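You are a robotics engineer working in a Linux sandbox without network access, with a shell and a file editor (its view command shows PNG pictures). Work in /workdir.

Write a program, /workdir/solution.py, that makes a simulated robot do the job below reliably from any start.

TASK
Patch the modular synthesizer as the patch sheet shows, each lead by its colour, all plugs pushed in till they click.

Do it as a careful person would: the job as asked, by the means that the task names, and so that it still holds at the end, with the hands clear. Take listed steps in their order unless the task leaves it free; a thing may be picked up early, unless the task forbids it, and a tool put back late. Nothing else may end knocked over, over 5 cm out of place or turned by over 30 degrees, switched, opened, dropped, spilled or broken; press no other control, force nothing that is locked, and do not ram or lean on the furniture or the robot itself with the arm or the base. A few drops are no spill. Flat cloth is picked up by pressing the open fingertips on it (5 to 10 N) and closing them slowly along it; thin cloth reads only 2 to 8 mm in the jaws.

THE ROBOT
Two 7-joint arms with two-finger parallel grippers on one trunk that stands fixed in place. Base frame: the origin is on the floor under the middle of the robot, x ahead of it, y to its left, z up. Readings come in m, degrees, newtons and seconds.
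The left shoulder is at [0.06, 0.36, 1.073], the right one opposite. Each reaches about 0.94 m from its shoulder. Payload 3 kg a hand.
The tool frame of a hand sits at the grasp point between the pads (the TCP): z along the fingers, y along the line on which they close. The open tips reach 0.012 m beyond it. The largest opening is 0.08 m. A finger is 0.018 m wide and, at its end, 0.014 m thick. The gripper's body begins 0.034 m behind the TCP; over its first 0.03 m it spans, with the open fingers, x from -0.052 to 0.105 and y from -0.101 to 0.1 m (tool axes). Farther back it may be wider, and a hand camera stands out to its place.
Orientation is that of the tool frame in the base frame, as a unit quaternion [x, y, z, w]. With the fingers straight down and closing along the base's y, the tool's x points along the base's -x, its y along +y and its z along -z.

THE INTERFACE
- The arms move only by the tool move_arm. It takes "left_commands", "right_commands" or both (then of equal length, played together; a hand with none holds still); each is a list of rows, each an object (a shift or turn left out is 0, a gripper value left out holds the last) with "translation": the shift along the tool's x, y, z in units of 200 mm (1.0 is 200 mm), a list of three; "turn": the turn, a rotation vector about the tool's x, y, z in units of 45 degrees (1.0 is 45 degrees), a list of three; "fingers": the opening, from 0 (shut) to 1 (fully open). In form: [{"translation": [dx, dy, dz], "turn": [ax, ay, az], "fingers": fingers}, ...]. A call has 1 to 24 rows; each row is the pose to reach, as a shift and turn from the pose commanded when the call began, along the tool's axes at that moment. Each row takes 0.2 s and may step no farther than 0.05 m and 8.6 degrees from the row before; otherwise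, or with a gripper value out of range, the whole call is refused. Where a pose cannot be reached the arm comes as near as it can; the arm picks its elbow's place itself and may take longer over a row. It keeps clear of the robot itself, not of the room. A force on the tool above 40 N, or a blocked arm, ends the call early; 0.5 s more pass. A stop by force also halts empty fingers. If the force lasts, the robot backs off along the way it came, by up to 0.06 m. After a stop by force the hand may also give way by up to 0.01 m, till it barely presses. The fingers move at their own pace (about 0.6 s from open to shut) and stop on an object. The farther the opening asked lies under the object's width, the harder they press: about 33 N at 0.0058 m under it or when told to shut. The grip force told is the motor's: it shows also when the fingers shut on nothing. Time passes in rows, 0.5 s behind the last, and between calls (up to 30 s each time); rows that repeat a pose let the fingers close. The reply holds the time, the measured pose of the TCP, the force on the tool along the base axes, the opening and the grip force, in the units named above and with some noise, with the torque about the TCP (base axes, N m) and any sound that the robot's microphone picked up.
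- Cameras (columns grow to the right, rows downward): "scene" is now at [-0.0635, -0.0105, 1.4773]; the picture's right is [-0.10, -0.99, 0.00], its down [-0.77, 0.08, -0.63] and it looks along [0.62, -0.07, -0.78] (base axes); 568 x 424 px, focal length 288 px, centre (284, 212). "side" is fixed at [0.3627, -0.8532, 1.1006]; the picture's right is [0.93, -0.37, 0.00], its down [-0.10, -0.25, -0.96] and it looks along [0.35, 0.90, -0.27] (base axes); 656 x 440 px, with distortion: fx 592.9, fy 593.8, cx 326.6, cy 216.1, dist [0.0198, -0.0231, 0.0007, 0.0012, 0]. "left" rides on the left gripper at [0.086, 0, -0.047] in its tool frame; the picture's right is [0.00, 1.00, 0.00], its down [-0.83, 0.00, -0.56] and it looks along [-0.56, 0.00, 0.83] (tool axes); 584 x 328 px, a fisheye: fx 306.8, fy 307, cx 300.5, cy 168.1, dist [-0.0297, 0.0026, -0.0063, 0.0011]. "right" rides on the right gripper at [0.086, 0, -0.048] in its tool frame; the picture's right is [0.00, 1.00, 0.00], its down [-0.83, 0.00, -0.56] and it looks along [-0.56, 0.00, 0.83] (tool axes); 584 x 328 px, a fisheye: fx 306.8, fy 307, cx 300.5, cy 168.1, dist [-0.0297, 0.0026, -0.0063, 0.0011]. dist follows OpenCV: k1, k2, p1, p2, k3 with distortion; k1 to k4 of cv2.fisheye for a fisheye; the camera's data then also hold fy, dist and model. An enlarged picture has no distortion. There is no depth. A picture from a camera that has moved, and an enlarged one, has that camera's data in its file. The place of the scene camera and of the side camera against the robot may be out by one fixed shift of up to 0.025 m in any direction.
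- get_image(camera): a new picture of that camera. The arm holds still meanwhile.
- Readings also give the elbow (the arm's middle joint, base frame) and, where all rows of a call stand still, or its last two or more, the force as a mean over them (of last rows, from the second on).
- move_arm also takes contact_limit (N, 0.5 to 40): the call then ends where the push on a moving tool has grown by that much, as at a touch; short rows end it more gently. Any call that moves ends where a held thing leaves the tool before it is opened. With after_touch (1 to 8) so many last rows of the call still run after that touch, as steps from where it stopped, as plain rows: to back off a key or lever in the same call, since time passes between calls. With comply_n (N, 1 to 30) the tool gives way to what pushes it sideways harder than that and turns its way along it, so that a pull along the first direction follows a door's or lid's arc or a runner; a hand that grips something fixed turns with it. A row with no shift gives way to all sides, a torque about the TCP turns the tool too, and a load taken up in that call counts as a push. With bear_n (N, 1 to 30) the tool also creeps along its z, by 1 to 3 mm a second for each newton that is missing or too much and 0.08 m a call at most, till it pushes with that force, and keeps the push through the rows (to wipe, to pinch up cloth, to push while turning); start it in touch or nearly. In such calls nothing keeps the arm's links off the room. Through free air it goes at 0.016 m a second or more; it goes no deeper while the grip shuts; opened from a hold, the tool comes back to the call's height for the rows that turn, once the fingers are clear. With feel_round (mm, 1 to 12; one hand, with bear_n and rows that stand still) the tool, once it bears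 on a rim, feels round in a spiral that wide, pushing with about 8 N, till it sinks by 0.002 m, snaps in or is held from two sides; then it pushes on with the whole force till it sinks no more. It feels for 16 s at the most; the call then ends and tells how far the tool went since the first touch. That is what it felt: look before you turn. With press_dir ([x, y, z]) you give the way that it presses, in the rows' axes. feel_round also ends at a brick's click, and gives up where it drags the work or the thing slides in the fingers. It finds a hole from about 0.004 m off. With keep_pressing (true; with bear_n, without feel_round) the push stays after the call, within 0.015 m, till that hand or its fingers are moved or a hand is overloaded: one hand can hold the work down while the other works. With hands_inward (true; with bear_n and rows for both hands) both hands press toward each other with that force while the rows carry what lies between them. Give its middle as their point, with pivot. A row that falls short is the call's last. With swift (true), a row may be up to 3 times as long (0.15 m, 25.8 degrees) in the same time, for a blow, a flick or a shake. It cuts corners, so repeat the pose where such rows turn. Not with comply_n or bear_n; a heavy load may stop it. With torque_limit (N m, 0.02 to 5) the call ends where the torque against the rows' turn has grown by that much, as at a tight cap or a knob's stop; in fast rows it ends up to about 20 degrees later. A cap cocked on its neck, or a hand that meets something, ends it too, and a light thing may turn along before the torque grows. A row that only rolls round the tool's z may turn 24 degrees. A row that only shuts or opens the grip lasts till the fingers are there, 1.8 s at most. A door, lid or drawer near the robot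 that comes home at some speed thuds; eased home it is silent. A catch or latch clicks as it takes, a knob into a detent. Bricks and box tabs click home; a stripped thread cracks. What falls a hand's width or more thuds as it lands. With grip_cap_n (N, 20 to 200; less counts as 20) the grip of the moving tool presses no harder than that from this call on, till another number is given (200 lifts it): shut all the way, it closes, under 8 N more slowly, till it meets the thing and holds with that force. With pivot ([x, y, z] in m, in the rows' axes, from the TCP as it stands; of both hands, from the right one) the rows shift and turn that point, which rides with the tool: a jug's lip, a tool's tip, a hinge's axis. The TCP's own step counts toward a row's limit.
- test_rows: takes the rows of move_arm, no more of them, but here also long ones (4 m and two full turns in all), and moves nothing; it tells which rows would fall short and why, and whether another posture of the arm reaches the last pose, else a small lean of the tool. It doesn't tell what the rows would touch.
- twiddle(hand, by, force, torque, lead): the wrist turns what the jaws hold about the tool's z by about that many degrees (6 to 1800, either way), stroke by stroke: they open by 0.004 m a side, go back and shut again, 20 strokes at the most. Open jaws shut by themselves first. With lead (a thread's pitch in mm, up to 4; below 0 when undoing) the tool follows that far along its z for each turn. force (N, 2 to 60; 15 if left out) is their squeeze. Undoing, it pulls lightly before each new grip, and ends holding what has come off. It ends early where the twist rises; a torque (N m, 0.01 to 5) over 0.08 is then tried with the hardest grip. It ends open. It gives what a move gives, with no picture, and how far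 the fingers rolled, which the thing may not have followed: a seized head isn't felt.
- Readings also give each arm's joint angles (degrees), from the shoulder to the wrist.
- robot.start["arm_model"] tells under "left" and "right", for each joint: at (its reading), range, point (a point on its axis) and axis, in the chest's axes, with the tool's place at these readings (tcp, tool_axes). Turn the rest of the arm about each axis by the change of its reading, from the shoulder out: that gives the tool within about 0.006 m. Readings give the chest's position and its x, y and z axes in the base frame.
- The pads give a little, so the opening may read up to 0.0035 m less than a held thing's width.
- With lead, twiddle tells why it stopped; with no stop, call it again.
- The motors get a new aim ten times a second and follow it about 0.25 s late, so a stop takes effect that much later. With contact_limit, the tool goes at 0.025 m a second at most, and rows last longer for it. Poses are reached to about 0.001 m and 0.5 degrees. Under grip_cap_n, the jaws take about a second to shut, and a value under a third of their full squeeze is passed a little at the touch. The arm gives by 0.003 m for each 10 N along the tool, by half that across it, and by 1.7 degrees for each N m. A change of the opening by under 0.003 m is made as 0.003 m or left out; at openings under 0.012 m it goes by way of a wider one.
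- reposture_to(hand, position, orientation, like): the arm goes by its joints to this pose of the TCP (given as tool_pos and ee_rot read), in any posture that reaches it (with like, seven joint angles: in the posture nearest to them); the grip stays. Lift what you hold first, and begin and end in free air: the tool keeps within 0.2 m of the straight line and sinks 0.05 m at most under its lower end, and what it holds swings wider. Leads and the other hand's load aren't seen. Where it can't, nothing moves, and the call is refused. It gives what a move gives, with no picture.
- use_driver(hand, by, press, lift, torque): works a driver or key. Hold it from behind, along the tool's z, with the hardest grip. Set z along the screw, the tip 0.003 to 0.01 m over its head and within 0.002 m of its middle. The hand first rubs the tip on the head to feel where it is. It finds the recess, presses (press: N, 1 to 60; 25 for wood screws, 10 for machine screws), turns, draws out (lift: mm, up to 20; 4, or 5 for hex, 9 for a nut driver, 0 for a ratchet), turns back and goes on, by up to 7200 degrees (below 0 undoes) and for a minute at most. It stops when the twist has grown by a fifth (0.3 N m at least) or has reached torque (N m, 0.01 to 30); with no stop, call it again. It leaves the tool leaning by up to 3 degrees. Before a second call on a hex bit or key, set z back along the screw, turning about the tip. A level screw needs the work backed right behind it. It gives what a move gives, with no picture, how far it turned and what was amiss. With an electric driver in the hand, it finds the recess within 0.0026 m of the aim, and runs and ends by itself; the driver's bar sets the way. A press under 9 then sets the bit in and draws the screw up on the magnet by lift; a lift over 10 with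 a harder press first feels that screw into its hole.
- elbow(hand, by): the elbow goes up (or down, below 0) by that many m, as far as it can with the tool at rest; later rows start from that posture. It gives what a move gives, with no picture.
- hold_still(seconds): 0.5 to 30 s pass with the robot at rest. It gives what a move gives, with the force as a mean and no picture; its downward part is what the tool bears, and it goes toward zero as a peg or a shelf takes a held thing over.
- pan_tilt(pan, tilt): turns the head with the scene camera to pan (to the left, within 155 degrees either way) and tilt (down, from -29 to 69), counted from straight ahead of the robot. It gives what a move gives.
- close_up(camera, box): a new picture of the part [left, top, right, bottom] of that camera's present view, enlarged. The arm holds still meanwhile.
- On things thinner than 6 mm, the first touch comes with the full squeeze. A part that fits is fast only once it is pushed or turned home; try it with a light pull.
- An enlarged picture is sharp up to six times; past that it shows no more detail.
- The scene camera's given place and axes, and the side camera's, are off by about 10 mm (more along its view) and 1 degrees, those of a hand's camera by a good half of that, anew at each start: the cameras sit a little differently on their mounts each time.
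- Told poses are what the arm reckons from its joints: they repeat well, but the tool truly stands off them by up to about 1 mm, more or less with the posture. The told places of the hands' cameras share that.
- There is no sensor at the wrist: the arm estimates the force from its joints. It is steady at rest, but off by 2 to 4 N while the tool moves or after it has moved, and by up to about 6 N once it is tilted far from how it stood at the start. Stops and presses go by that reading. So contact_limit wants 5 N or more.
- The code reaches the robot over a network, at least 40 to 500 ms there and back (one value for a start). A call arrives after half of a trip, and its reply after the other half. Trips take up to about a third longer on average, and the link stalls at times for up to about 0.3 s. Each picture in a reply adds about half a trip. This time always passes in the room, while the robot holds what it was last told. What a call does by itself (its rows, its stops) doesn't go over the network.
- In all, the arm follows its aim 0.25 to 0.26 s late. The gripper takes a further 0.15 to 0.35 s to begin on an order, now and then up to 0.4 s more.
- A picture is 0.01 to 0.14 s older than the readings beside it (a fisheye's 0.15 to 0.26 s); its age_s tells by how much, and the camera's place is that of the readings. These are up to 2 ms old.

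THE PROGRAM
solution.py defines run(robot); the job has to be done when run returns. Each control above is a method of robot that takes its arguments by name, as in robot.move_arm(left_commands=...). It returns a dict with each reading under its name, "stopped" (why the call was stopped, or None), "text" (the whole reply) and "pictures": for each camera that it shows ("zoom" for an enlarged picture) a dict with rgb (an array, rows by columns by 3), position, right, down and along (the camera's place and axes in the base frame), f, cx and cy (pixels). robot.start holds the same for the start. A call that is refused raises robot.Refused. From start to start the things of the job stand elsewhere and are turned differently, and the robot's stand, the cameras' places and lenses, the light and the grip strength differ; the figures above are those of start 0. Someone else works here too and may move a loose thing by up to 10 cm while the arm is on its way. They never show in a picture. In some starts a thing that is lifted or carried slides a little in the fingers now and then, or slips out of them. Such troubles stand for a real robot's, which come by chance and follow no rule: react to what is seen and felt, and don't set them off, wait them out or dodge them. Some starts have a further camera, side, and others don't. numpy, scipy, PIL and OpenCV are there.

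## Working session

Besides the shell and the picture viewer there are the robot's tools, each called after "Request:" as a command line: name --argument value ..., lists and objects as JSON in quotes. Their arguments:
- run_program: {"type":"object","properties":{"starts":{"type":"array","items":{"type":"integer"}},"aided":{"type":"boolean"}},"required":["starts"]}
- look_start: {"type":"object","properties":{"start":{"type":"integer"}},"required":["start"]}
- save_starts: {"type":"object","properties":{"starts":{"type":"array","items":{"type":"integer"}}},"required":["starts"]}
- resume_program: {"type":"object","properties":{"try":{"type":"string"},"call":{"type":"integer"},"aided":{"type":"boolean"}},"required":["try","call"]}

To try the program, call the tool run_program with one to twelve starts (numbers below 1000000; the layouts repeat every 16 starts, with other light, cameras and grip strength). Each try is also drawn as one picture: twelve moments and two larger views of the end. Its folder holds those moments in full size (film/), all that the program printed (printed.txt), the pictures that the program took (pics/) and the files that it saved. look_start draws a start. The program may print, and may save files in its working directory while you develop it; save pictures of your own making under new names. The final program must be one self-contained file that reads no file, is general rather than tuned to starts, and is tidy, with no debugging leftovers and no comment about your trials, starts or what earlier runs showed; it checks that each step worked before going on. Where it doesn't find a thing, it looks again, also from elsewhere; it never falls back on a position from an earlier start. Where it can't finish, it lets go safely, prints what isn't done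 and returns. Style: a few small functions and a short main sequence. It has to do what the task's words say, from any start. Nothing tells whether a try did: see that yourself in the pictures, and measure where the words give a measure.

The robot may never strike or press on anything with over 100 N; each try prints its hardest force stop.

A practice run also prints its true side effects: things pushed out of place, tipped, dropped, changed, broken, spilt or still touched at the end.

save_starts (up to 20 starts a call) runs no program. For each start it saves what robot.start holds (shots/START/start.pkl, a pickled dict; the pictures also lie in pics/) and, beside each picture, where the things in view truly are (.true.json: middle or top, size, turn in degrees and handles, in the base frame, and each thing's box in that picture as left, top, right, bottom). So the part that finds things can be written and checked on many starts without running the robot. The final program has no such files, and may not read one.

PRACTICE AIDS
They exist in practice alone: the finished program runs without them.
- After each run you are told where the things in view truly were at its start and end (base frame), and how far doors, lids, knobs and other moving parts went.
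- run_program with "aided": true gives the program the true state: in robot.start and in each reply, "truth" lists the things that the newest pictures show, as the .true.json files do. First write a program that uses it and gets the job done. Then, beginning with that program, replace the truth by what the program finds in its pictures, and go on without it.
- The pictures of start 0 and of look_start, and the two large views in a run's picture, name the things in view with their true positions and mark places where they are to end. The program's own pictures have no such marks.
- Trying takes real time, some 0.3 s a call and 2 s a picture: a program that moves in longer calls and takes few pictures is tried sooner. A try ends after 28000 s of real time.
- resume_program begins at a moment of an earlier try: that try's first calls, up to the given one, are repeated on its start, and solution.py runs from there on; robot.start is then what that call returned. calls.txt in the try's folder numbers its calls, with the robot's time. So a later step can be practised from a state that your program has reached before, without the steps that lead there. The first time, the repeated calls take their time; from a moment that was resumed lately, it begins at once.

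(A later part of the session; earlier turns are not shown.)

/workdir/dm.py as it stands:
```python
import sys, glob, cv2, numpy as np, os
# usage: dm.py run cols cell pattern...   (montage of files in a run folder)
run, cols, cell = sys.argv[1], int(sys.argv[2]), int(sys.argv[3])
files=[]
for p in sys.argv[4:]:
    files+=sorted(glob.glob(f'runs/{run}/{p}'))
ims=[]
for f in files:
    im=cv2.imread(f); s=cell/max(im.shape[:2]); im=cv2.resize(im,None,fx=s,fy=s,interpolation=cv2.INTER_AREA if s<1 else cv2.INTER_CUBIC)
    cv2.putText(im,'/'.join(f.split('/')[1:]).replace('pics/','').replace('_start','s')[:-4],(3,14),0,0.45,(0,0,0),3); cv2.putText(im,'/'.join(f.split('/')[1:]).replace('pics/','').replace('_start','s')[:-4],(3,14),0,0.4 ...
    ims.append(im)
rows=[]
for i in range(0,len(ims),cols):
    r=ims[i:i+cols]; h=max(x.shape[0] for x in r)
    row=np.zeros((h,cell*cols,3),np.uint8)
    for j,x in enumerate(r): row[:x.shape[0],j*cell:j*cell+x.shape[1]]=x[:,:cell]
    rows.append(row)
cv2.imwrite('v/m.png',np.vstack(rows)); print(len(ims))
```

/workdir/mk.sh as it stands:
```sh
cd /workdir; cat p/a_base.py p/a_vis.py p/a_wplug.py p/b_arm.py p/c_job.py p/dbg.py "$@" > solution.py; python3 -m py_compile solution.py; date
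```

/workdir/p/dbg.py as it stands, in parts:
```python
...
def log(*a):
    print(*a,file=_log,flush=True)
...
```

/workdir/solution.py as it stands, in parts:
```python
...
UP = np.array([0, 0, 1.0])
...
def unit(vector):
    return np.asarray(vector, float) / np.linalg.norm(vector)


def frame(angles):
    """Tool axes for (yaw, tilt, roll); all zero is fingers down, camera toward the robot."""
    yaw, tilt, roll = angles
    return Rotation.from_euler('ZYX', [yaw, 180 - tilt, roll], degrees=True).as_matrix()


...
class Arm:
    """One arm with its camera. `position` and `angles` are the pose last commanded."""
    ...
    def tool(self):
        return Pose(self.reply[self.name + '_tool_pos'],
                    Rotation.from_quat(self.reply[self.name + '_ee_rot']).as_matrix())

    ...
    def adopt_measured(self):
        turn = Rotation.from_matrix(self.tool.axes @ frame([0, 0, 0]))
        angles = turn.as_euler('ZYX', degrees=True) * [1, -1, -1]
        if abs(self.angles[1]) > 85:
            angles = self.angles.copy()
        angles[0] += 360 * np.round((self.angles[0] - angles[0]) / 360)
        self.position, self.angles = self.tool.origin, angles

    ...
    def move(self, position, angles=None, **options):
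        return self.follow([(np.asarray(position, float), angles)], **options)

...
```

```bash
cd /workdir && awk '/===== blue FILTER CV 0/,/===== blue FILTER CV 1/' runs/015_start4/log.txt | cut -c1-330; echo; awk '/===== purple VCA CV 0/,/===== purple VCA CV 1/' runs/015_start2/log.txt | cut -c1-330; head -20 runs/015_start2/log.txt | grep calib
```

```text
===== blue FILTER CV 0 1156.1
    ok  left t=1157.6 at [0.7238, 0.1138, 0.9999] F [-0.4, -0.2, 0.7] w 0.0179 q [15, 22, 6, 107, -23, 27, 37] el [0.25, 0.3, 1.33]  [-1.0, 26.0, 0.0]
    ok  left t=1159.9 at [0.48, 0.2996, 1.0606] F [-0.5, -1.1, 1.1] w 0.0179 q [4, -21, 4, 142, 2, 58, 7] el [0.02, 0.36, 1.4]  [0.0, 0.0, 0.0]
    ok  right t=1163.3 at [0.6282, 0.1169, 1.0135] F [0.4, 0.2, 0.4] w 0.0 q [26, 39, 20, 72, -16, 69, 49] el [0.28, -0.22, 1.27]  [-1.0, 3.0, 0.0]
search blue [(1.07, [-0.016, -0.18, -0.048], -171), (0.67, [-0.015, -0.192, -0.048], -171)]
grasp 0.5 [0.6231 0.135  0.7548] [  9. -15.   0.]
    BAD right t=1167.6 at [0.6182, 0.1662, 0.9] F [0.2, -0.3, 0.1] w 0.0201 q [36, 73, 19, 26, -11, 92, 37] el [0.31, -0.15, 1.09] ['right hand out of reach, approached as far as the arm can: row 4 (row 4: the arm is stretched; short by 0.018 m and 3.0 degrees)'] [8.0, -13.0, -0.0]
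TROUBLE the way to the plug is blocked
scene 96 trouble
    ok  left t=1169.3 at [0.48, 0.2996, 1.0605] F [-0.1, 0.0, 0.2] w 0.0217 q [4, -21, 4, 142, 2, 58, 7] el [0.02, 0.36, 1.4]  [0.0, 0.0, 0.0]
    ok  left t=1170.5 at [0.4801, 0.2996, 1.1208] F [-0.4, -0.2, -0.4] w 0.0217 q [4, -24, 4, 136, 2, 68, 7] el [0.01, 0.36, 1.4]  [0.0, 0.0, 0.0]
    ok  left t=1171.8 at [0.48, 0.3003, 1.0598] F [0.7, 0.0, 0.3] w 0.0217 q [4, -21, 4, 142, 2, 58, 7] el [0.03, 0.36, 1.4]  [0.0, 0.0, 0.0]
    ok  right t=1173.5 at [0.6183, 0.1664, 0.9008] F [0.4, 0.1, 0.3] w 0.0232 q [36, 73, 19, 26, -11, 92, 37] el [0.31, -0.15, 1.09]  [8.0, -13.0, -0.0]
    BAD right t=1174.6 at [0.6189, 0.1653, 0.9112] F [0.5, 0.9, -1.0] w 0.0232 q [36, 70, 17, 29, -8, 92, 37] el [0.31, -0.15, 1.11] ['right hand out of reach, approached as far as the arm can: row 1 (row 1: the arm is stretched; short by 0.021 m and 0.0 degrees)'] [7.0, -13.0, -0.0]
    BAD right t=1175.8 at [0.6182, 0.1641, 0.9306] F [-0.2, 1.0, 0.2] w 0.0232 q [37, 70, 16, 27, -8, 94, 37] el [0.31, -0.15, 1.11] ['right hand out of reach, approached as far as the arm can: row 1 (row 1: the arm is stretched; short by 0.01 m and 0.0 degrees)'] [7.0, -13.0, -0.0]
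    ok  right t=1179.4 at [0.4782, -0.2998, 1.0593] F [0.8, 1.4, -0.7] w 0.0232 q [2, -21, 5, 143, 2, 58, 6] el [0.02, -0.35, 1.4]  [0.0, 0.0, 0.0]
===== blue FILTER CV 1 1180.7

===== purple VCA CV 0 601.4
    ok  right t=603.7 at [0.6118, -0.0773, 1.0149] F [0.3, 0.7, -1.2] w 0.0 q [10, 15, 19, 109, -8, 55, 35] el [0.21, -0.31, 1.36]  [-3.0, 3.0, 0.0]
search purple [(1.12, [0.053, -0.114, -0.048], 77), (1.1, [0.043, -0.158, -0.048], 77), (0.75, [0.031, -0.155, -0.048], 77), (0.75, [0.041, -0.112, -0.048], 77)]
TROUBLE no way to take the plug
scene 57 trouble
    ok  left t=609.4 at [0.4797, 0.2997, 1.0597] F [-0.5, 0.8, 0.0] w 0.0216 q [0, -21, 8, 142, 3, 58, 5] el [0.02, 0.35, 1.4]  [0.0, 0.0, 0.0]
    ok  left t=610.4 at [0.48, 0.2997, 1.1202] F [-1.3, 1.3, -1.0] w 0.0216 q [0, -24, 8, 136, 3, 68, 5] el [0.01, 0.35, 1.39]  [0.0, 0.0, 0.0]
    ok  left t=611.4 at [0.4797, 0.2999, 1.0602] F [-1.7, -0.3, 0.7] w 0.0216 q [0, -21, 8, 142, 3, 58, 6] el [0.02, 0.35, 1.4]  [0.0, 0.0, 0.0]
    ok  right t=612.5 at [0.6117, -0.0777, 1.015] F [0.3, 1.0, -1.4] w 0.022 q [10, 15, 19, 109, -8, 55, 35] el [0.21, -0.31, 1.36]  [-3.0, 3.0, 0.0]
    ok  right t=613.5 at [0.6085, -0.0774, 1.0743] F [-1.1, -0.1, -2.0] w 0.022 q [10, 11, 19, 105, -6, 62, 34] el [0.19, -0.31, 1.37]  [-3.0, 3.0, 0.0]
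    ok  right t=615.3 at [0.4799, -0.3005, 1.0599] F [-3.5, 0.5, -0.3] w 0.022 q [0, -21, 7, 142, 3, 58, 5] el [0.02, -0.35, 1.4]  [0.0, 0.0, 0.0]
===== purple VCA CV 1 616.4
calibration [ 0.0001  0.0003  0.0185  0.0009  0.0097  0.0096 -0.0026  0.0017 -0.0015  0.0161  0.0016  0.0076] [0.7922 0.3237 0.795 ] -92.86575546797954 [6, 9, 6, 8, 5, 8, 6, 7] [0.098  1.0711 1.926 ]
```

```bash
cd /workdir && cat > pt.py <<'EOF'
import sys,re
# table of pushes
for r in sys.argv[1:]:
    L=open(f'runs/{r}/log.txt').read().split('\n'); print('##',r)
    hand=None;last2=None;last=None;out=''
    for i,l in enumerate(L):
        if l.startswith('====='):
            if out: print(out)
            out=''; name=' '.join(l.split()[1:-1])
        m=re.match(r'\s+(ok |BAD) (\w+)',l)
        if m: hand=m.group(2)
        if l.startswith('show') and 'held' in l:
            v=[float(x) for x in re.findall(r'-?\d+\.?\d*(?:e-?\d+)?',l)[1:]]
            if v[-1]!=0 or v[-2]!=0: last2=v
            last=v
        if l.startswith('poke'): poke=[float(x) for x in re.findall(r'-?\d+\.?\d*',l)]
        if l.startswith('push'):
            v=[float(x) for x in re.findall(r'-?\d+\.?\d*',l)]
            if not out: out='%-22s %s w%.1f lean %.1f/%.1f dy %.1f/%.1f Fp %.0f |'%(name,hand[0],last[8]*1000,last2[4],last[4],last2[6]-last2[2],last[6]-last[2],poke[-1])
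            out+=' %s z%.1f F(%.0f %.0f %.0f)'%('CLICK' if 'True' in l else '',v[2],*v[3:])
        if l.startswith('gap'): out+=' g'+l.split()[1]+';'
    print(out)
EOF
python3 pt.py 015_start1 015_start2 015_start4 015_start6 014_start0 014_start3 014_start5
```

```text
## 015_start1
pink MAIN IN 0         r w10.2 lean 24.1/23.5 dy -0.1/0.0 Fp 4 |  z-9.1 F(-2 -2 21) g4.5;  z-13.1 F(1 -1 15) g4.0;  z-12.7 F(0 -1 18) g3.9;  z-14.7 F(3 -2 18) g-2.2;
pink MAIN IN 1         r w11.7 lean 23.9/23.2 dy 0.0/0.2 Fp 3 | CLICK z-14.0 F(2 0 13) g-0.2;
pink VCA OUT 0         r w11.8 lean 23.5/22.7 dy -0.2/-0.1 Fp 2 |  z-8.1 F(-4 -3 22) g5.7; CLICK z-15.2 F(-0 -2 11) g-0.5;
yellow VCO PITCH 0     l w10.2 lean 24.1/24.4 dy 0.0/0.0 Fp 7 | CLICK z-14.3 F(0 0 14) g-0.1;
yellow KEYS PITCH 0    l w11.4 lean 24.3/23.7 dy 0.1/0.0 Fp 3 | CLICK z-14.5 F(1 1 13) g-0.5;
red VCO RAMP 0         l w10.2 lean 25.2/25.0 dy 0.1/0.0 Fp 4 | CLICK z-14.5 F(-1 3 15) g-0.7;
red FILTER IN 0        l w11.7 lean 24.6/24.4 dy 0.3/0.1 Fp 8 | CLICK z-14.6 F(-1 1 14) g-0.5;
orange VCA IN 0        r w10.1 lean 24.4/23.8 dy 0.0/0.0 Fp 4 | CLICK z-14.1 F(3 -1 12) g0.0;
orange FILTER OUT 0    l w11.5 lean 24.6/24.1 dy 0.0/0.0 Fp 7 | CLICK z-14.4 F(-3 -1 13) g-0.4;
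purple VCA CV 0        r w10.1 lean 23.8/24.9 dy -0.1/0.0 Fp 4 |  z-9.5 F(-3 -4 21) g4.4;  z-12.4 F(0 -2 17) g1.9;  z-13.1 F(-1 -2 18) g1.9; CLICK z-15.7 F(2 -1 18) g-2.7;
purple ENV OUT 0       r w10.2 lean 23.3/24.9 dy 0.0/0.0 Fp 8 |  z-8.3 F(-3 -3 22) g5.8; CLICK z-14.6 F(3 1 14) g-1.1;
green ENV GATE 0       r w10.1 lean 24.2/23.4 dy -0.1/0.0 Fp 3 | CLICK z-14.7 F(-0 -1 13) g-0.1;
green KEYS GATE 0      l w11.4 lean 24.6/24.1 dy 0.2/-0.1 Fp 5 |  z-10.0 F(-6 -1 24) g4.0; CLICK z-15.3 F(-2 -1 14) g-1.0;
blue LFO TRIANGLE 0    l w10.2 lean 24.4/25.4 dy 0.0/-0.1 Fp 8 |  z-10.3 F(-4 0 22) g4.0;  z-13.0 F(-2 -1 19) g3.2;  z-14.5 F(-2 -1 20) g2.0;  z-13.3 F(-4 1 25) g2.1;
blue LFO TRIANGLE 1    l w11.4 lean 24.4/23.8 dy 0.1/0.0 Fp 7 | CLICK z-14.3 F(-2 2 16) g-0.6;
blue FILTER CV 0       l w10.2 lean 24.2/23.9 dy 0.0/0.0 Fp 6 | CLICK z-14.6 F(-0 0 14) g-0.7;
## 015_start2
pink MAIN IN 0         r w10.2 lean 25.8/27.2 dy -0.4/-0.1 Fp 3 | CLICK z-14.9 F(3 -3 11) g-0.8;
pink VCA OUT 0         r w10.6 lean 25.3/25.8 dy -0.3/0.0 Fp 7 | CLICK z-15.5 F(2 -4 13) g-1.5;
yellow VCO PITCH 0     l w10.2 lean 24.5/24.8 dy 0.0/0.0 Fp 6 | CLICK z-15.0 F(-1 -2 11) g-1.0;
yellow KEYS PITCH 0    l w11.6 lean 24.2/24.2 dy 0.2/0.0 Fp 2 | CLICK z-15.1 F(-1 1 12) g-0.9;
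red VCO RAMP 0         l w10.2 lean 24.5/24.6 dy 0.1/0.0 Fp 7 | CLICK z-15.6 F(0 1 11) g-1.3;
red FILTER IN 0        l w11.6 lean 24.2/24.1 dy 0.2/0.1 Fp 7 | CLICK z-15.3 F(-4 2 12) g-1.0;
orange VCA IN 0        r w10.2 lean 24.8/25.2 dy -0.3/0.0 Fp 5 | CLICK z-15.1 F(2 -2 12) g-1.0;
orange FILTER OUT 0    l w11.4 lean 24.5/24.6 dy 0.2/0.1 Fp 5 |  z-11.9 F(0 1 14) g2.3;  z-13.0 F(-2 -2 13) g2.5; CLICK z-17.4 F(0 -2 10) g-1.9;

## 015_start4
pink MAIN IN 0         r w10.3 lean 27.6/29.6 dy -0.1/0.2 Fp 7 |  z-10.8 F(2 0 20) g3.5; CLICK z-16.0 F(5 2 11) g-1.1;
pink VCA OUT 0         r w10.6 lean 24.0/24.1 dy -0.1/0.1 Fp 3 | CLICK z-14.7 F(3 2 14) g-0.4;
yellow VCO PITCH 0     l w10.3 lean 24.4/23.9 dy 0.0/-0.1 Fp 8 |  z-9.2 F(-2 3 18) g4.8; CLICK z-14.4 F(-2 1 15) g-0.5;
yellow KEYS PITCH 0    r w10.6 lean 24.1/24.2 dy -0.2/0.0 Fp 7 |  z-11.3 F(-0 -0 18) g2.9; CLICK z-16.5 F(2 0 10) g-1.5;
red VCO RAMP 0         l w10.3 lean 24.2/23.5 dy 0.1/0.0 Fp 5 |  z-9.3 F(-6 2 19) g4.4; CLICK z-15.7 F(-2 1 11) g-0.4;
red FILTER IN 0        r w11.0 lean 24.0/24.1 dy -0.1/0.0 Fp 4 | CLICK z-15.0 F(2 1 12) g-0.9;
orange VCA IN 0        r w10.3 lean 24.5/24.3 dy 0.0/0.1 Fp 8 | CLICK z-15.2 F(-0 0 13) g-0.8;
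orange FILTER OUT 0    r w11.0 lean 24.2/24.5 dy -0.2/0.0 Fp 7 |  z-10.7 F(-2 0 19) g3.2; CLICK z-16.8 F(3 -1 11) g-1.4;
purple VCA CV 0        r w10.3 lean 24.6/26.5 dy -0.1/0.1 Fp 9 |  z-9.8 F(-3 -0 24) g4.3; CLICK z-15.5 F(3 1 12) g-1.7;
purple ENV OUT 0       r w10.3 lean 23.7/23.8 dy -0.2/-0.1 Fp 8 | CLICK z-14.6 F(1 0 12) g-1.0;
green ENV GATE 0       r w10.3 lean 24.5/24.3 dy -0.2/0.0 Fp 3 | CLICK z-14.8 F(3 2 14) g-0.9;
green KEYS GATE 0      r w10.6 lean 24.3/24.5 dy -0.2/-0.2 Fp 8 | CLICK z-15.1 F(2 -0 13) g-0.7;
blue LFO TRIANGLE 0    l w10.3 lean 24.7/26.1 dy 0.1/0.1 Fp 2 |  z-7.9 F(-6 4 23) g6.0;  z-11.2 F(-3 3 21) g3.2;  z-13.7 F(-2 2 17) g1.7; CLICK z-15.3 F(-1 0 18) g-0.8;

## 015_start6
pink MAIN IN 0         r w10.2 lean 25.2/25.3 dy -0.2/-0.1 Fp 3 | CLICK z-13.7 F(-0 -2 12) g0.2;
pink VCA OUT 0         r w11.5 lean 23.6/23.1 dy -0.1/0.0 Fp 3 | CLICK z-14.2 F(-2 -2 11) g0.3;
yellow VCO PITCH 0     l w10.2 lean 24.9/25.9 dy 0.0/0.0 Fp 6 | CLICK z-15.7 F(6 0 9) g-1.5;
yellow KEYS PITCH 0    r w10.6 lean 23.4/23.3 dy 0.0/0.1 Fp 4 | CLICK z-14.0 F(-2 -1 10) g-0.0;
red VCO RAMP 0         l w10.2 lean 24.8/25.3 dy 0.1/-0.1 Fp 5 | CLICK z-15.1 F(4 -3 10) g-1.5;
red FILTER IN 0        r w11.5 lean 23.8/23.1 dy -0.2/-0.1 Fp 4 | CLICK z-14.5 F(-2 -3 13) g0.2;
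orange VCA IN 0        r w10.2 lean 24.4/23.7 dy -0.1/-0.1 Fp 3 | CLICK z-14.2 F(-0 -4 14) g0.2;
orange FILTER OUT 0    r w11.8 lean 23.7/22.9 dy -0.2/-0.1 Fp 2 | CLICK z-14.5 F(-1 -2 11) g0.0;
purple VCA CV 0        r w10.2 lean 24.1/23.4 dy -0.2/-0.1 Fp 6 | CLICK z-14.0 F(-4 -3 14) g0.3;
purple ENV OUT 0       r w10.6 lean 22.9/22.3 dy -0.3/-0.2 Fp 1 |  z-9.4 F(-3 -3 18) g4.0;  z-12.9 F(-0 -2 14) g2.0;  z-12.6 F(-3 -2 17) g2.3;  z-13.0 F(-4 -2 19) g2.3;
purple ENV OUT 1       r w10.2 lean 24.0/23.3 dy 0.0/0.0 Fp 4 |  z-9.9 F(-5 -2 20) g4.3;  z-12.7 F(-2 0 17) g3.1;  z-11.8 F(-5 -3 20) g2.5;  z-12.4 F(-4 -4 22) g1.7;

## 014_start0
pink MAIN IN 0         r w10.4 lean 24.2/24.0 dy 0.0/0.0 Fp 4 | CLICK z-14.2 F(-1 0 12)
pink VCA OUT 0         r w10.4 lean 23.6/23.3 dy 0.0/0.1 Fp 6 |  z-9.6 F(-2 -0 19) CLICK z-15.1 F(2 -1 16)
yellow VCO PITCH 0     l w10.4 lean 24.5/24.7 dy 0.2/0.1 Fp 6 | CLICK z-14.7 F(3 -2 10)
yellow KEYS PITCH 0    l w11.5 lean 24.0/23.7 dy 0.2/0.0 Fp 5 |  z-10.3 F(-3 0 17) CLICK z-14.8 F(0 -1 17)
red VCO RAMP 0         l w10.4 lean 24.3/26.1 dy 0.2/0.0 Fp 8 | CLICK z-14.7 F(-0 -1 11)
red FILTER IN 0        l w10.4 lean 18.6/19.5 dy 0.2/0.1 Fp 5 |  z-10.4 F(-3 -1 15) CLICK z-14.9 F(2 -2 14)
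## 014_start3
pink MAIN IN 1         r w10.3 lean 24.0/23.5 dy -0.2/0.0 Fp 5 |  z-10.9 F(-3 -0 19) CLICK z-12.9 F(-2 -1 22)
pink VCA OUT 0         r w10.5 lean 24.4/23.5 dy -0.2/0.0 Fp 6 |  z-9.3 F(-3 -1 20) CLICK z-14.6 F(-1 -1 19)
yellow VCO PITCH 0     l w10.5 lean 30.5/28.6 dy 0.2/0.1 Fp 6 |  z-9.8 F(-2 3 22) CLICK z-13.1 F(2 4 23)
yellow KEYS PITCH 0    l w10.9 lean 24.9/24.7 dy 0.3/0.1 Fp 7 | CLICK z-14.2 F(1 1 12)
red VCO RAMP 0         l w10.5 lean 24.8/24.1 dy 0.1/-0.1 Fp 8 | CLICK z-14.1 F(-1 2 13)
red FILTER IN 0        l w10.3 lean 25.0/24.3 dy 0.0/-0.0 Fp 6 | CLICK z-14.4 F(1 4 13)
## 014_start5
pink MAIN IN 0         r w10.3 lean 13.0/13.7 dy -0.1/0.0 Fp 5 | CLICK z-13.7 F(-1 0 12)
pink VCA OUT 0         r w10.3 lean 24.0/23.2 dy -0.1/0.0 Fp 3 | CLICK z-14.2 F(1 1 12)
yellow VCO PITCH 0     l w10.4 lean 24.4/24.0 dy -0.1/-0.1 Fp 5 | CLICK z-14.4 F(-1 -1 12)
yellow KEYS PITCH 0    l w10.3 lean 23.8/23.1 dy 0.3/0.0 Fp 3 | CLICK z-14.4 F(2 0 11)
red VCO RAMP 0         l w10.3 lean 24.3/23.8 dy -0.2/-0.1 Fp 8 | CLICK z-14.8 F(-0 -2 14)
red FILTER IN 0        l w10.4 lean 24.0/25.2 dy 0.0/-0.1 Fp 3 | CLICK z-14.8 F(-0 -0 11)
```

```bash
cd /workdir && awk '/===== pink MAIN IN 0/,/===== pink MAIN IN 1/' runs/015_start1/log.txt | sed -n '/^jack/,$p' | cut -c1-190 | head -60; head -5 runs/015_start1/calls.txt; awk '$2>95 && $2<135' runs/015_start1/calls.txt | head; cat e8.py | head -60
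```

```text
jack MAIN IN False 2 [ 0.4573 -0.2926 -0.4435]
show 5 held 0.962 [10.3 -0.8 19.7] 23.5 [15.8 -0.8 32.5] 0.0102 [0. 0.]
    ok  right t=119.3 at [0.7633, -0.1593, 0.8331] F [0.9, -0.1, 0.8] w 0.0102 q [11, 43, 5, 98, -32, 19, 46] el [0.33, -0.3, 1.25]  [-3.0, 24.0, 0.0]
    ok  right t=120.8 at [0.7622, -0.1595, 0.8266] F [-1.0, -0.2, 3.3] w 0.0102 q [11, 44, 4, 98, -33, 18, 46] el [0.33, -0.3, 1.24]  [-3.0, 24.0, 0.0]
poke 0 0 [-0.0321 -0.4598 -3.3619] [-1.  -0.2  3.3]
    ok  right t=122.1 at [0.7626, -0.1595, 0.823] F [-0.3, -0.2, 3.7] w 0.0102 q [11, 44, 4, 98, -33, 18, 47] el [0.33, -0.3, 1.24]  [-3.0, 24.0, 0.0]
poke 0 0 [-0.0734 -0.0625 -6.9623] [-0.3 -0.2  3.7]
    ok  right t=124.2 at [0.7623, -0.1598, 0.8209] F [-1.9, -2.2, 20.9] w 0.0102 q [12, 44, 3, 98, -33, 17, 47] el [0.33, -0.3, 1.24]  [-3.0, 24.0, 0.0]
push False [ 0.3171 -0.2819 -9.0663] [-1.9 -2.2 20.9]
    ok  right t=125.5 at [0.7625, -0.1597, 0.8208] F [0.6, 0.6, 0.8] w 0.0102 q [10, 45, 5, 98, -35, 18, 48] el [0.34, -0.3, 1.24]  [-3.0, 24.0, 0.0]
show 6 held 0.849 [10.5 -0.7 19.9] 23.6 [16.1 -0.7 32.7] 0.0102 [0. 0.]
gap 4.5 [0.6 0.6 0.8]
    ok  right t=127.8 at [0.7625, -0.1597, 0.8208] F [0.5, 0.0, 0.4] w 0.0162 q [10, 45, 5, 98, -35, 18, 48] el [0.34, -0.3, 1.24]  [-3.0, 24.0, 0.0]
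    ok  right t=128.9 at [0.7625, -0.1596, 0.8194] F [0.3, 0.2, -0.1] w 0.0162 q [10, 45, 5, 98, -35, 18, 48] el [0.34, -0.3, 1.24]  [-3.0, 24.0, 0.0]
    ok  right t=130.4 at [0.7625, -0.1594, 0.8197] F [0.4, 0.5, -0.1] w 0.0104 q [10, 45, 5, 98, -35, 18, 48] el [0.34, -0.3, 1.24]  [-3.0, 24.0, 0.0]
    ok  right t=132.5 at [0.7623, -0.1595, 0.8169] F [0.7, -0.9, 14.6] w 0.0104 q [11, 45, 4, 98, -35, 17, 49] el [0.34, -0.3, 1.24]  [-3.0, 24.0, 0.0]
push False [  0.1115  -0.1938 -13.0663] [ 0.7 -0.9 14.6]
    ok  right t=133.8 at [0.7625, -0.1593, 0.8188] F [-0.1, -0.5, 3.2] w 0.0104 q [10, 45, 5, 98, -35, 18, 48] el [0.34, -0.3, 1.24]  [-3.0, 24.0, 0.0]
show 7 held 0.754 [ 9.6 -0.9 18.7] 23.5 [15.2 -1.  31.6] 0.0104 [0. 0.]
gap 4.0 [-0.1 -0.5  3.2]
    ok  right t=136.4 at [0.7623, -0.1598, 0.817] F [0.6, -0.5, -0.6] w 0.0163 q [11, 45, 5, 98, -35, 18, 48] el [0.34, -0.3, 1.24]  [-3.0, 24.0, 0.0]
    ok  right t=137.4 at [0.762, -0.1597, 0.8202] F [0.6, -0.7, -0.6] w 0.0163 q [10, 45, 5, 98, -35, 18, 48] el [0.34, -0.3, 1.24]  [-3.0, 24.0, 0.0]
    ok  right t=138.9 at [0.7622, -0.1597, 0.8203] F [0.8, -0.4, -0.4] w 0.0107 q [10, 45, 5, 98, -35, 18, 48] el [0.34, -0.3, 1.24]  [-3.0, 24.0, 0.0]
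    ok  right t=141.3 at [0.7618, -0.1592, 0.8173] F [0.0, -0.6, 18.5] w 0.0106 q [11, 45, 4, 98, -35, 17, 49] el [0.33, -0.3, 1.24]  [-3.0, 24.0, 0.0]
push False [ -0.4757  -0.4286 -12.6663] [ 0.  -0.6 18.5]
    ok  right t=142.6 at [0.762, -0.1593, 0.8188] F [-0.3, -1.0, 3.4] w 0.0106 q [11, 45, 4, 98, -34, 18, 48] el [0.33, -0.3, 1.24]  [-3.0, 24.0, 0.0]
show 8 held 0.83 [ 9.6 -0.8 18.8] 23.6 [15.2 -0.9 31.6] 0.0106 [0. 0.]
gap 3.9 [-0.3 -1.   3.4]
    ok  right t=145.3 at [0.7619, -0.1593, 0.819] F [0.8, -0.4, -0.9] w 0.0157 q [11, 45, 4, 98, -34, 18, 48] el [0.34, -0.3, 1.24]  [-3.0, 24.0, 0.0]
    ok  right t=146.5 at [0.7621, -0.1593, 0.8181] F [0.7, -0.3, -0.5] w 0.0157 q [11, 45, 4, 98, -34, 18, 48] el [0.34, -0.3, 1.24]  [-3.0, 24.0, 0.0]
    ok  right t=147.8 at [0.7621, -0.1594, 0.8183] F [0.6, -0.5, -0.2] w 0.0106 q [11, 45, 4, 98, -34, 18, 48] el [0.34, -0.3, 1.24]  [-3.0, 24.0, 0.0]
    ok  right t=150.1 at [0.7617, -0.1592, 0.8153] F [2.6, -2.3, 18.1] w 0.0106 q [12, 45, 3, 98, -35, 16, 49] el [0.33, -0.3, 1.24]  [-3.0, 24.0, 0.0]
push False [ -0.1762  -0.411  -14.6663] [ 2.6 -2.3 18.1]
    ok  right t=151.4 at [0.7618, -0.1593, 0.8158] F [3.4, -0.5, 2.3] w 0.0107 q [11, 45, 4, 98, -35, 17, 48] el [0.34, -0.3, 1.24]  [-3.0, 24.0, 0.0]
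show 9 held 0.449 [11.7 -0.7 21.2] 23.4 [17.3 -0.7 34.1] 0.0107 [0. 0.]
gap -2.2 [ 3.4 -0.5  2.3]
    ok  right t=153.8 at [0.7608, -0.1596, 0.8149] F [1.2, -0.1, 0.1] w 0.0157 q [11, 45, 4, 98, -34, 17, 48] el [0.34, -0.3, 1.24]  [-3.0, 24.0, 0.0]
    ok  right t=154.9 at [0.7611, -0.1595, 0.8139] F [1.2, -0.2, -0.2] w 0.0157 q [11, 45, 4, 98, -34, 17, 48] el [0.34, -0.3, 1.24]  [-3.0, 24.0, 0.0]
    ok  right t=156.4 at [0.7611, -0.1595, 0.8139] F [1.0, 0.2, 0.0] w 0.0109 q [11, 45, 4, 98, -34, 17, 48] el [0.34, -0.3, 1.24]  [-3.0, 24.0, 0.0]
    ok  right t=158.9 at [0.7615, -0.1593, 0.8496] F [0.3, -0.1, -0.3] w 0.0109 q [9, 41, 6, 100, -33, 20, 46] el [0.32, -0.31, 1.26]  [-3.0, 24.0, 0.0]
TROUBLE the plug did not click
scene 10 trouble
    ok  left t=160.5 at [0.4799, 0.3002, 1.0596] F [-1.8, 0.5, 0.0] w 0.0222 q [1, -21, 7, 142, 3, 58, 6] el [0.02, 0.35, 1.4]  [0.0, 0.0, 0.0]
    ok  left t=161.8 at [0.4801, 0.3002, 1.12] F [-0.8, 1.3, -1.2] w 0.0222 q [1, -24, 6, 136, 3, 68, 6] el [0.01, 0.35, 1.4]  [0.0, 0.0, 0.0]
    ok  left t=163.1 at [0.48, 0.3002, 1.0602] F [-1.1, 0.1, 1.2] w 0.0222 q [1, -21, 7, 142, 3, 58, 6] el [0.02, 0.35, 1.4]  [0.0, 0.0, 0.0]
    ok  right t=168.0 at [0.6016, -0.1507, 0.7804] F [0.0, 0.2, -0.1] w 0.0109 q [0, 40, 21, 108, -10, 49, 29] el [0.32, -0.33, 1.26]  [-3.0, -15.0, 0.0]
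    ok  right t=169.5 at [0.6014, -0.1509, 0.7802] F [0.2, 0.1, -0.3] w 0.0218 q [0, 40, 21, 108, -10, 49, 29] el [0.32, -0.33, 1.26]  [-3.0, -15.0, 0.0]
    ok  right t=171.6 at [0.6009, -0.1509, 0.9995] F [0.5, 0.5, -0.6] w 0.0218 q [-3, 19, 25, 104, -2, 72, 26] el [0.23, -0.33, 1.35]  [-3.0, -15.0, 0.0]
    ok  right t=173.5 at [0.4805, -0.301, 1.0602] F [0.9, -0.3, -0.4] w 0.0218 q [-12, -22, 19, 142, 9, 59, 1] el [0.02, -0.32, 1.4]  [0.0, 0.0, 0.0]
===== pink MAIN IN 1 174.9
1 1.4 s move_arm
2 1.8 s get_image
3 2.4 s get_image
4 5.6 s move_arm
5 6.0 s get_image
55 96.9 s move_arm
56 97.3 s close_up
57 97.9 s close_up
58 103.6 s reposture_to
59 109.1 s move_arm
60 111.4 s move_arm
61 116.3 s move_arm
62 116.7 s close_up
63 117.3 s close_up
64 119.3 s move_arm

def run(robot):
    h=Arm(robot,'right'); P=np.array([0.75,-0.12,0.93]); A=np.array([0,23,0.])
    h.move(P,A,pause=2)
    def rep(tag): 
        log('#',tag,((h.tool.origin-h.position)*1000).round(1), Rotation.from_matrix(frame(h.angles).T@h.tool.axes).as_rotvec(degrees=True).round(2), round(h.reply['time'],1))
    for i in range(6):
        h.move(P+0.012*UP,give=0.01); rep('up')
        h.move(P,step=0.004,give=0.01); rep('down')
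    for i in range(4):
        h.move(P,give=0.01); rep('stay')
    for i in range(5):
        h.move(P+0.012*UP,give=0.01,pause=4); rep('up p')
        h.move(P,step=0.004,give=0.01,pause=4); rep('down p')
    for i in range(6):
        h.move(P-0.001*i*UP,give=0.01); rep('creep')
    for i in range(6):
        h.move(P-0.005*UP+[0.0003*i,0,0],give=0.01); rep('creepx')
    for i in range(6):
        h.move(P+0.012*UP,give=0.01); 
        h.move(P,step=0.004,give=0.01,contact_limit=10); rep('down cl')
    log(h.reply['text'])
```

```bash
cd /workdir && sed -n 64,72p runs/015_start1/calls.txt; cat > e9.py <<'EOF'

def run(robot):
    readings = dict(robot.start)
    h = Arm.__new__(Arm); h.robot, h.name, h.reply, h.side = robot, 'right', readings, -1
    h.angles = np.zeros(3); h.adopt_measured()
    P = h.tool.origin.copy(); z0 = P[2] + 0.00696
    def rep(tag):
        log('#', tag, 'cmd %.1f' % ((h.position[2]-z0)*1000), ((h.tool.origin-[P[0],P[1],z0])*1000).round(1), h.force, np.array(h.reply['right_moment']), Rotation.from_matrix(h.tool.axes@frame(h.angles).T).as_rotvec(degrees=True).round(2), h.width, h.reply['right_gripper_force'], 'SNAP' if 'snap' in h.reply['text'] else '')
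    rep('start')
    slant = -0.15 * unit((P - [0.06, -0.36, 0]) * [1, 1, 0]) - UP
    for d in np.arange(0.008, 0.033, 0.0015):
        goal = np.r_[P[:2], z0 - min(d, 0.01)] + max(0, d - 0.01) * slant
        h.move(goal, pressing=True, pause=2); rep('push')
    log(h.reply['text'])
EOF
cp solution.py sol_keep.py; sh mk.sh e9.py
```

```text
64 119.3 s move_arm
65 120.8 s move_arm
66 122.1 s move_arm
67 124.2 s move_arm
68 125.5 s move_arm
69 125.9 s close_up
70 127.8 s move_arm
71 128.9 s move_arm
72 130.4 s move_arm
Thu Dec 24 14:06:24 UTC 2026
```

```bash
cd /workdir && ls runs/015_start6 | grep -v pkl | tr '\n' ' '; ls runs/015_start6/film; cat runs/015_start6/printed.txt | cut -c1-300 | head -20; python3 dm.py 015_start6 3 530 'd06*snap*' 'd071*' 'd07[2-9]_pick*' 'd081*' 'd08[2-9]*'
```

```text
calls.txt d001_pick.jpg d002_pick.jpg d003_held2.jpg d004_held2.jpg d005_held.jpg d006_held.jpg d007_held.jpg d008_pick.jpg d009_pick.jpg d010_held2.jpg d011_held2.jpg d012_held.jpg d013_held.jpg d014_snap.jpg d015_pick.jpg d016_pick.jpg d017_held2.jpg d018_held2.jpg d019_held.jpg d020_held.jpg d021_held.jpg d022_held.jpg d023_pick.jpg d024_pick.jpg d025_held2.jpg d026_held2.jpg d027_held.jpg d028_held.jpg d029_snap.jpg d030_pick.jpg d031_pick.jpg d032_held2.jpg d033_held2.jpg d034_held.jpg d035_held.jpg d036_pick.jpg d037_pick.jpg d038_held2.jpg d039_held2.jpg d040_held.jpg d041_held.jpg d042_snap.jpg d043_pick.jpg d044_pick.jpg d045_held2.jpg d046_held2.jpg d047_held.jpg d048_held.jpg d049_pick.jpg d050_pick.jpg d051_held2.jpg d052_held2.jpg d053_held.jpg d054_held.jpg d055_snap.jpg d056_pick.jpg d057_pick.jpg d058_held2.jpg d059_held2.jpg d060_held.jpg d061_held.jpg d062_pick.jpg d063_pick.jpg d064_held2.jpg d065_held2.jpg d066_held.jpg d067_held.jpg d068_held.jpg d069_held.jpg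 d070_held.jpg d071_trouble.jpg d072_pick.jpg d073_pick.jpg d074_held2.jpg d075_held2.jpg d076_held.jpg d077_held.jpg d078_held.jpg d079_held.jpg d080_held.jpg d081_trouble.jpg d082_pick.jpg d083_pick.jpg d084_trouble.jpg d085_snap.jpg film film.png log.txt pics printed.txt solution.py 00_0s.png
01_34s.png
02_73s.png
03_121s.png
04_175s.png
05_245s.png
06_341s.png
07_471s.png
08_615s.png
09_758s.png
10_886s.png
11_986s.png
gave up purple ENV OUT 9
8
```

View /workdir/v/m.png

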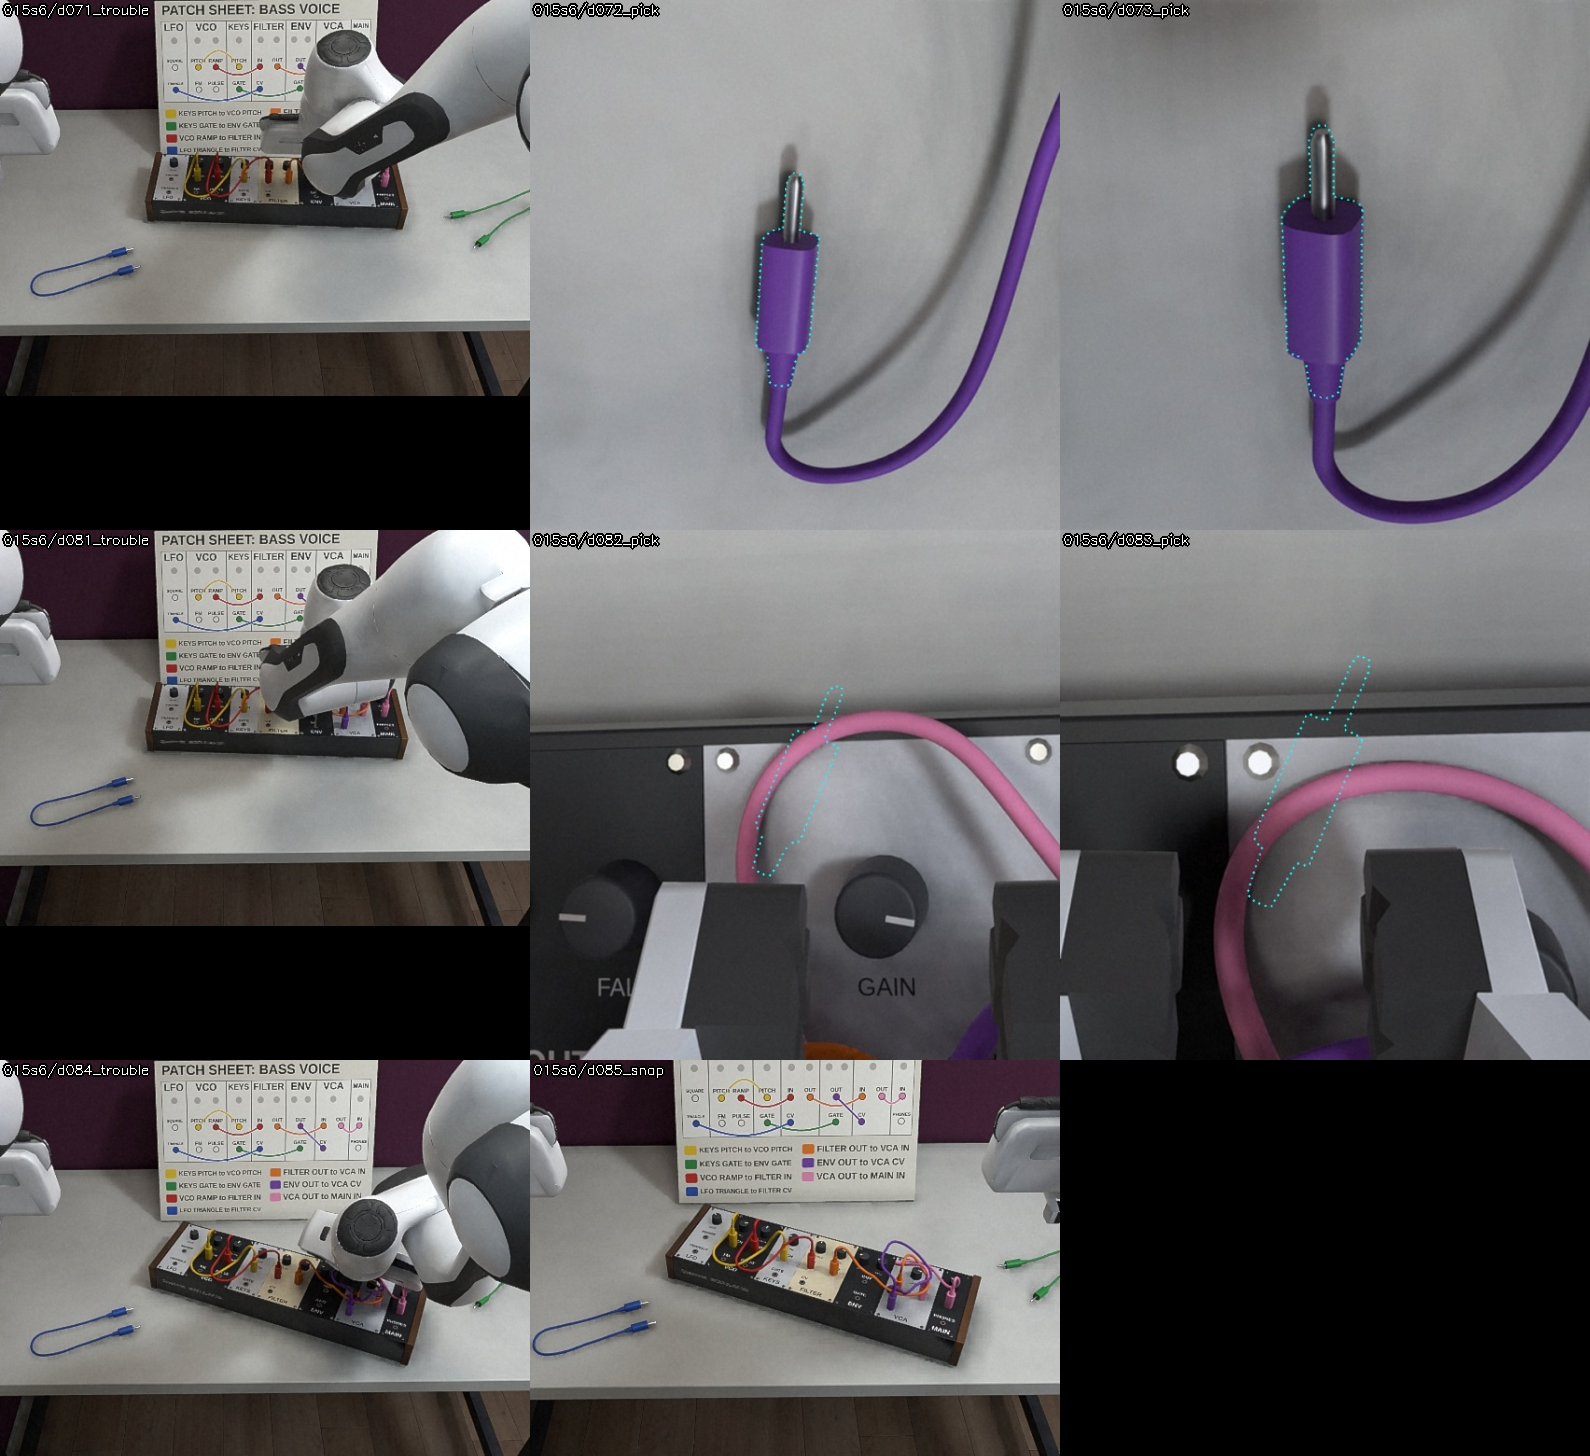

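Request:
resume_program --try "015_start1" --call 66

```text
start 1: the program ran to its end; ended at 148 s after 17 calls; force stops 0; side effects: syn pink lead a is still touched; picture: runs/016_start1/film.png
truly, at the start (base frame, m): yellow patch lead middle [0.651, 0.321, 0.743]; yellow plug middle [0.636, 0.226, 0.745], turned -63.0 degrees; yellow plug middle [0.595, 0.243, 0.745], turned -162.0 degrees; green patch lead middle [0.644, -0.185, 0.745]; green plug middle [0.572, -0.116, 0.745], turned 180.0 degrees; green plug middle [0.614, -0.103, 0.745], turned 161.0 degrees; red patch lead middle [0.888, 0.413, 0.743]; red plug middle [0.866, 0.32, 0.745], turned -167.0 degrees; red plug middle [0.827, 0.34, 0.745], turned -167.0 degrees; blue patch lead middle [0.588, 0.455, 0.743]; blue plug middle [0.609, 0.362, 0.745], turned -141.0 degrees; blue plug middle [0.565, 0.362, 0.745], turned -41.0 degrees; orange patch lead middle [0.582, -0.303, 0.743]; orange plug middle [0.61, -0.211, 0.745], turned 110.0 degrees; orange plug middle [0.648, -0.233, 0.745], turned -8.0 degrees; purple patch lead middle [0.651, 0.054, 0.743]
truly, at the end (base frame, m): yellow patch lead middle [0.651, 0.321, 0.743]; yellow plug middle [0.636, 0.226, 0.745], turned -63.0 degrees; yellow plug middle [0.595, 0.243, 0.745], turned -162.0 degrees; green patch lead middle [0.644, -0.185, 0.745]; green plug middle [0.572, -0.116, 0.745], turned -180.0 degrees; green plug middle [0.614, -0.103, 0.745], turned 161.0 degrees; red patch lead middle [0.888, 0.413, 0.743]; red plug middle [0.866, 0.32, 0.745], turned -167.0 degrees; red plug middle [0.827, 0.34, 0.745], turned -167.0 degrees; blue patch lead middle [0.588, 0.455, 0.743]; blue plug middle [0.609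, 0.362, 0.745], turned -141.0 degrees; blue plug middle [0.565, 0.362, 0.745], turned -41.0 degrees; orange patch lead middle [0.582, -0.303, 0.743]; orange plug middle [0.61, -0.211, 0.745], turned 110.0 degrees; orange plug middle [0.648, -0.233, 0.745], turned -8.0 degrees; purple patch lead middle [0.651, 0.054, 0.743]
```

```bash
cd /workdir && awk '/scene 81 trouble/,/===== purple ENV OUT 2/' runs/015_start6/log.txt | cut -c1-250; echo; grep '^#' runs/016_start1/log.txt | cut -c1-200; tail -25 runs/016_start1/log.txt | grep -v '^#\|^    ok'
```

```text
scene 81 trouble
    ok  left t=945.0 at [0.4802, 0.3002, 1.0602] F [1.9, -0.9, 0.1] w 0.0224 q [0, -21, 7, 142, 3, 58, 6] el [0.02, 0.35, 1.4]  [0.0, 0.0, 0.0]
    ok  left t=946.2 at [0.4799, 0.3002, 1.1206] F [2.3, -0.8, -1.5] w 0.0224 q [1, -24, 7, 136, 3, 68, 6] el [0.01, 0.35, 1.4]  [0.0, 0.0, 0.0]
    ok  left t=947.4 at [0.4803, 0.3002, 1.0596] F [1.8, -1.6, -0.9] w 0.0224 q [1, -21, 7, 142, 3, 58, 6] el [0.02, 0.35, 1.4]  [0.0, 0.0, 0.0]
    ok  right t=952.1 at [0.6078, -0.1771, 0.7788] F [-2.7, 0.8, 0.6] w 0.0102 q [33, 39, -17, 108, 21, 50, 7] el [0.29, -0.24, 1.27]  [-3.0, -15.0, 0.0]
    ok  right t=953.2 at [0.6076, -0.177, 0.7789] F [-2.7, 0.7, 0.8] w 0.0224 q [33, 39, -17, 108, 21, 50, 7] el [0.29, -0.24, 1.27]  [-3.0, -15.0, 0.0]
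    ok  right t=955.1 at [0.6082, -0.1774, 0.9998] F [-0.2, 0.1, -0.2] w 0.0224 q [37, 18, -22, 104, 12, 73, 14] el [0.22, -0.28, 1.35]  [-3.0, -15.0, 0.0]
    ok  right t=956.6 at [0.4796, -0.2976, 1.0517] F [7.1, 9.0, -16.2] w 0.0237 q [35, -22, -25, 143, -11, 58, 17] el [0.04, -0.42, 1.39]  [0.0, 0.0, 0.0]
===== purple ENV OUT 2 957.8

# start cmd -7.0 [ 0.  0. -7.] [-0.3 -0.2  3.7] [-0.17 -0.07  0.1 ] [0. 0. 0.] 0.0102 40.2 
# push cmd -8.0 [ 0.  0. -7.] [-1.6 -0.3  5.5] [-0.19 -0.02  0.1 ] [0. 0. 0.] 0.0102 40.5 
# push cmd -9.5 [ 0.  0. -7.] [-2.8 -1.   8.8] [-0.22  0.02  0.11] [0. 0. 0.] 0.0102 40.1 
# push cmd -11.0 [ 0.  0. -7.] [-3.6 -1.4 10.7] [-0.21  0.05  0.12] [0. 0. 0.] 0.0102 40.2 
# push cmd -12.5 [ 0.   0.  -7.2] [-4.7 -1.9 13.5] [-0.24  0.08  0.11] [0. 0. 0.] 0.0102 40.3 
# push cmd -14.0 [-0.1 -0.1 -7.6] [-2.4 -1.4 14. ] [-0.1   0.24 -0.05] [ 0.11 -0.14  0.02] 0.0102 39.9 
# push cmd -15.5 [-0.2 -0.1 -7.9] [-2.7 -1.5 15.8] [-0.11  0.26 -0.06] [ 0.1  -0.25  0.02] 0.0102 40.3 
# push cmd -17.0 [-0.3  0.  -8.2] [-3.4 -1.7 17.6] [-0.12  0.27 -0.06] [ 0.1  -0.25  0.02] 0.0102 39.9 
# push cmd -18.5 [-0.3  0.  -8.6] [-4.  -2.1 19.2] [-0.11  0.27 -0.05] [ 0.1  -0.25  0.02] 0.0102 39.6 
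# push cmd -20.0 [-0.2  0.1 -8.8] [-4.7 -2.2 21.1] [-0.13  0.27 -0.05] [ 0.12 -0.36 -0.09] 0.0102 39.4 
# push cmd -21.5 [-0.3  0.  -9.5] [-2.1 -1.8 22.4] [-0.03  0.08  0.01] [ 0.12 -0.59 -0.09] 0.0102 39.9 
# push cmd -23.0 [-0.4  0.  -9.7] [-2.8 -0.8 23.7] [-0.02  0.1   0.01] [ 0.21 -0.59  0.05] 0.0102 39.7 
# push cmd -24.5 [ -0.4   0.  -11.8] [-2.2 -0.6 24.1] [-0.01  0.18  0.17] [ 0.2  -0.73  0.04] 0.0102 39.6 
# push cmd -26.0 [ -0.4   0.  -11.8] [-2.9 -1.1 25.7] [0.   0.19 0.16] [ 0.11 -0.72 -0.09] 0.0102 40.0 
# push cmd -27.5 [ -0.5   0.3 -12.2] [-3.9 -1.3 28.6] [-0.12  0.12  0.08] [-0.02 -0.72 -0.  ] 0.0102 40.2 
# push cmd -29.0 [ -0.6   0.3 -12.2] [-2.1 -1.7 29.9] [-0.14  0.07  0.07] [ 0.08 -0.95  0.02] 0.0102 40.0 
# push cmd -30.5 [ -0.6   0.3 -12.2] [-2.5 -2.  31.8] [-0.13  0.11  0.08] [ 0.08 -0.95  0.02] 0.0102 40.0 
# push cmd -32.0 [ -0.8   0.5 -12.3] [-3.8 -2.5 34.7] [-0.14  0.14  0.07] [ 0.08 -0.95  0.02] 0.0102 39.7 
time: 147.5
left_tool_pos: [0.4789, 0.3003, 1.06]
left_ee_rot: [-0.001, 1.0, 0.0, 0.001]
left_contact_force: [-0.4, 0.3, -0.5]
left_mean force: [-0.39, 0.22, -0.6]
left_moment: [-0.05, -0.16, -0.03]
left_width: 0.0222
left_gripper_force: 0.0
left_joint angles: [0.9, -20.8, 6.9, 142.3, 2.8, 58.3, 6.0]
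left_elbow: [0.0239, 0.351, 1.3972]
right_tool_pos: [0.7619, -0.159, 0.8177]
right_ee_rot: [0.029, 0.977, -0.006, 0.212]
right_contact_force: [-3.8, -2.5, 34.7]
right_mean force: [-3.75, -2.49, 34.79]
right_moment: [-0.14, 0.14, 0.07]
right_width: 0.0102
right_gripper_force: 39.7
right_joint angles: [11.4, 45.0, 3.6, 98.0, -35.4, 16.3, 49.1]
right_elbow: [0.3352, -0.2991, 1.2381]
right joints allow a turn about the tool's z of: [130.0, -270.0]
chest position: [-0.001, 0.0001, 1.0732]
chest axes: [[1.0, 0.0, 0.001], [0.0, 1.0, -0.0001], [-0.001, 0.0001, 1.0]]
head pan, tilt: [8.6, 46.1]
```

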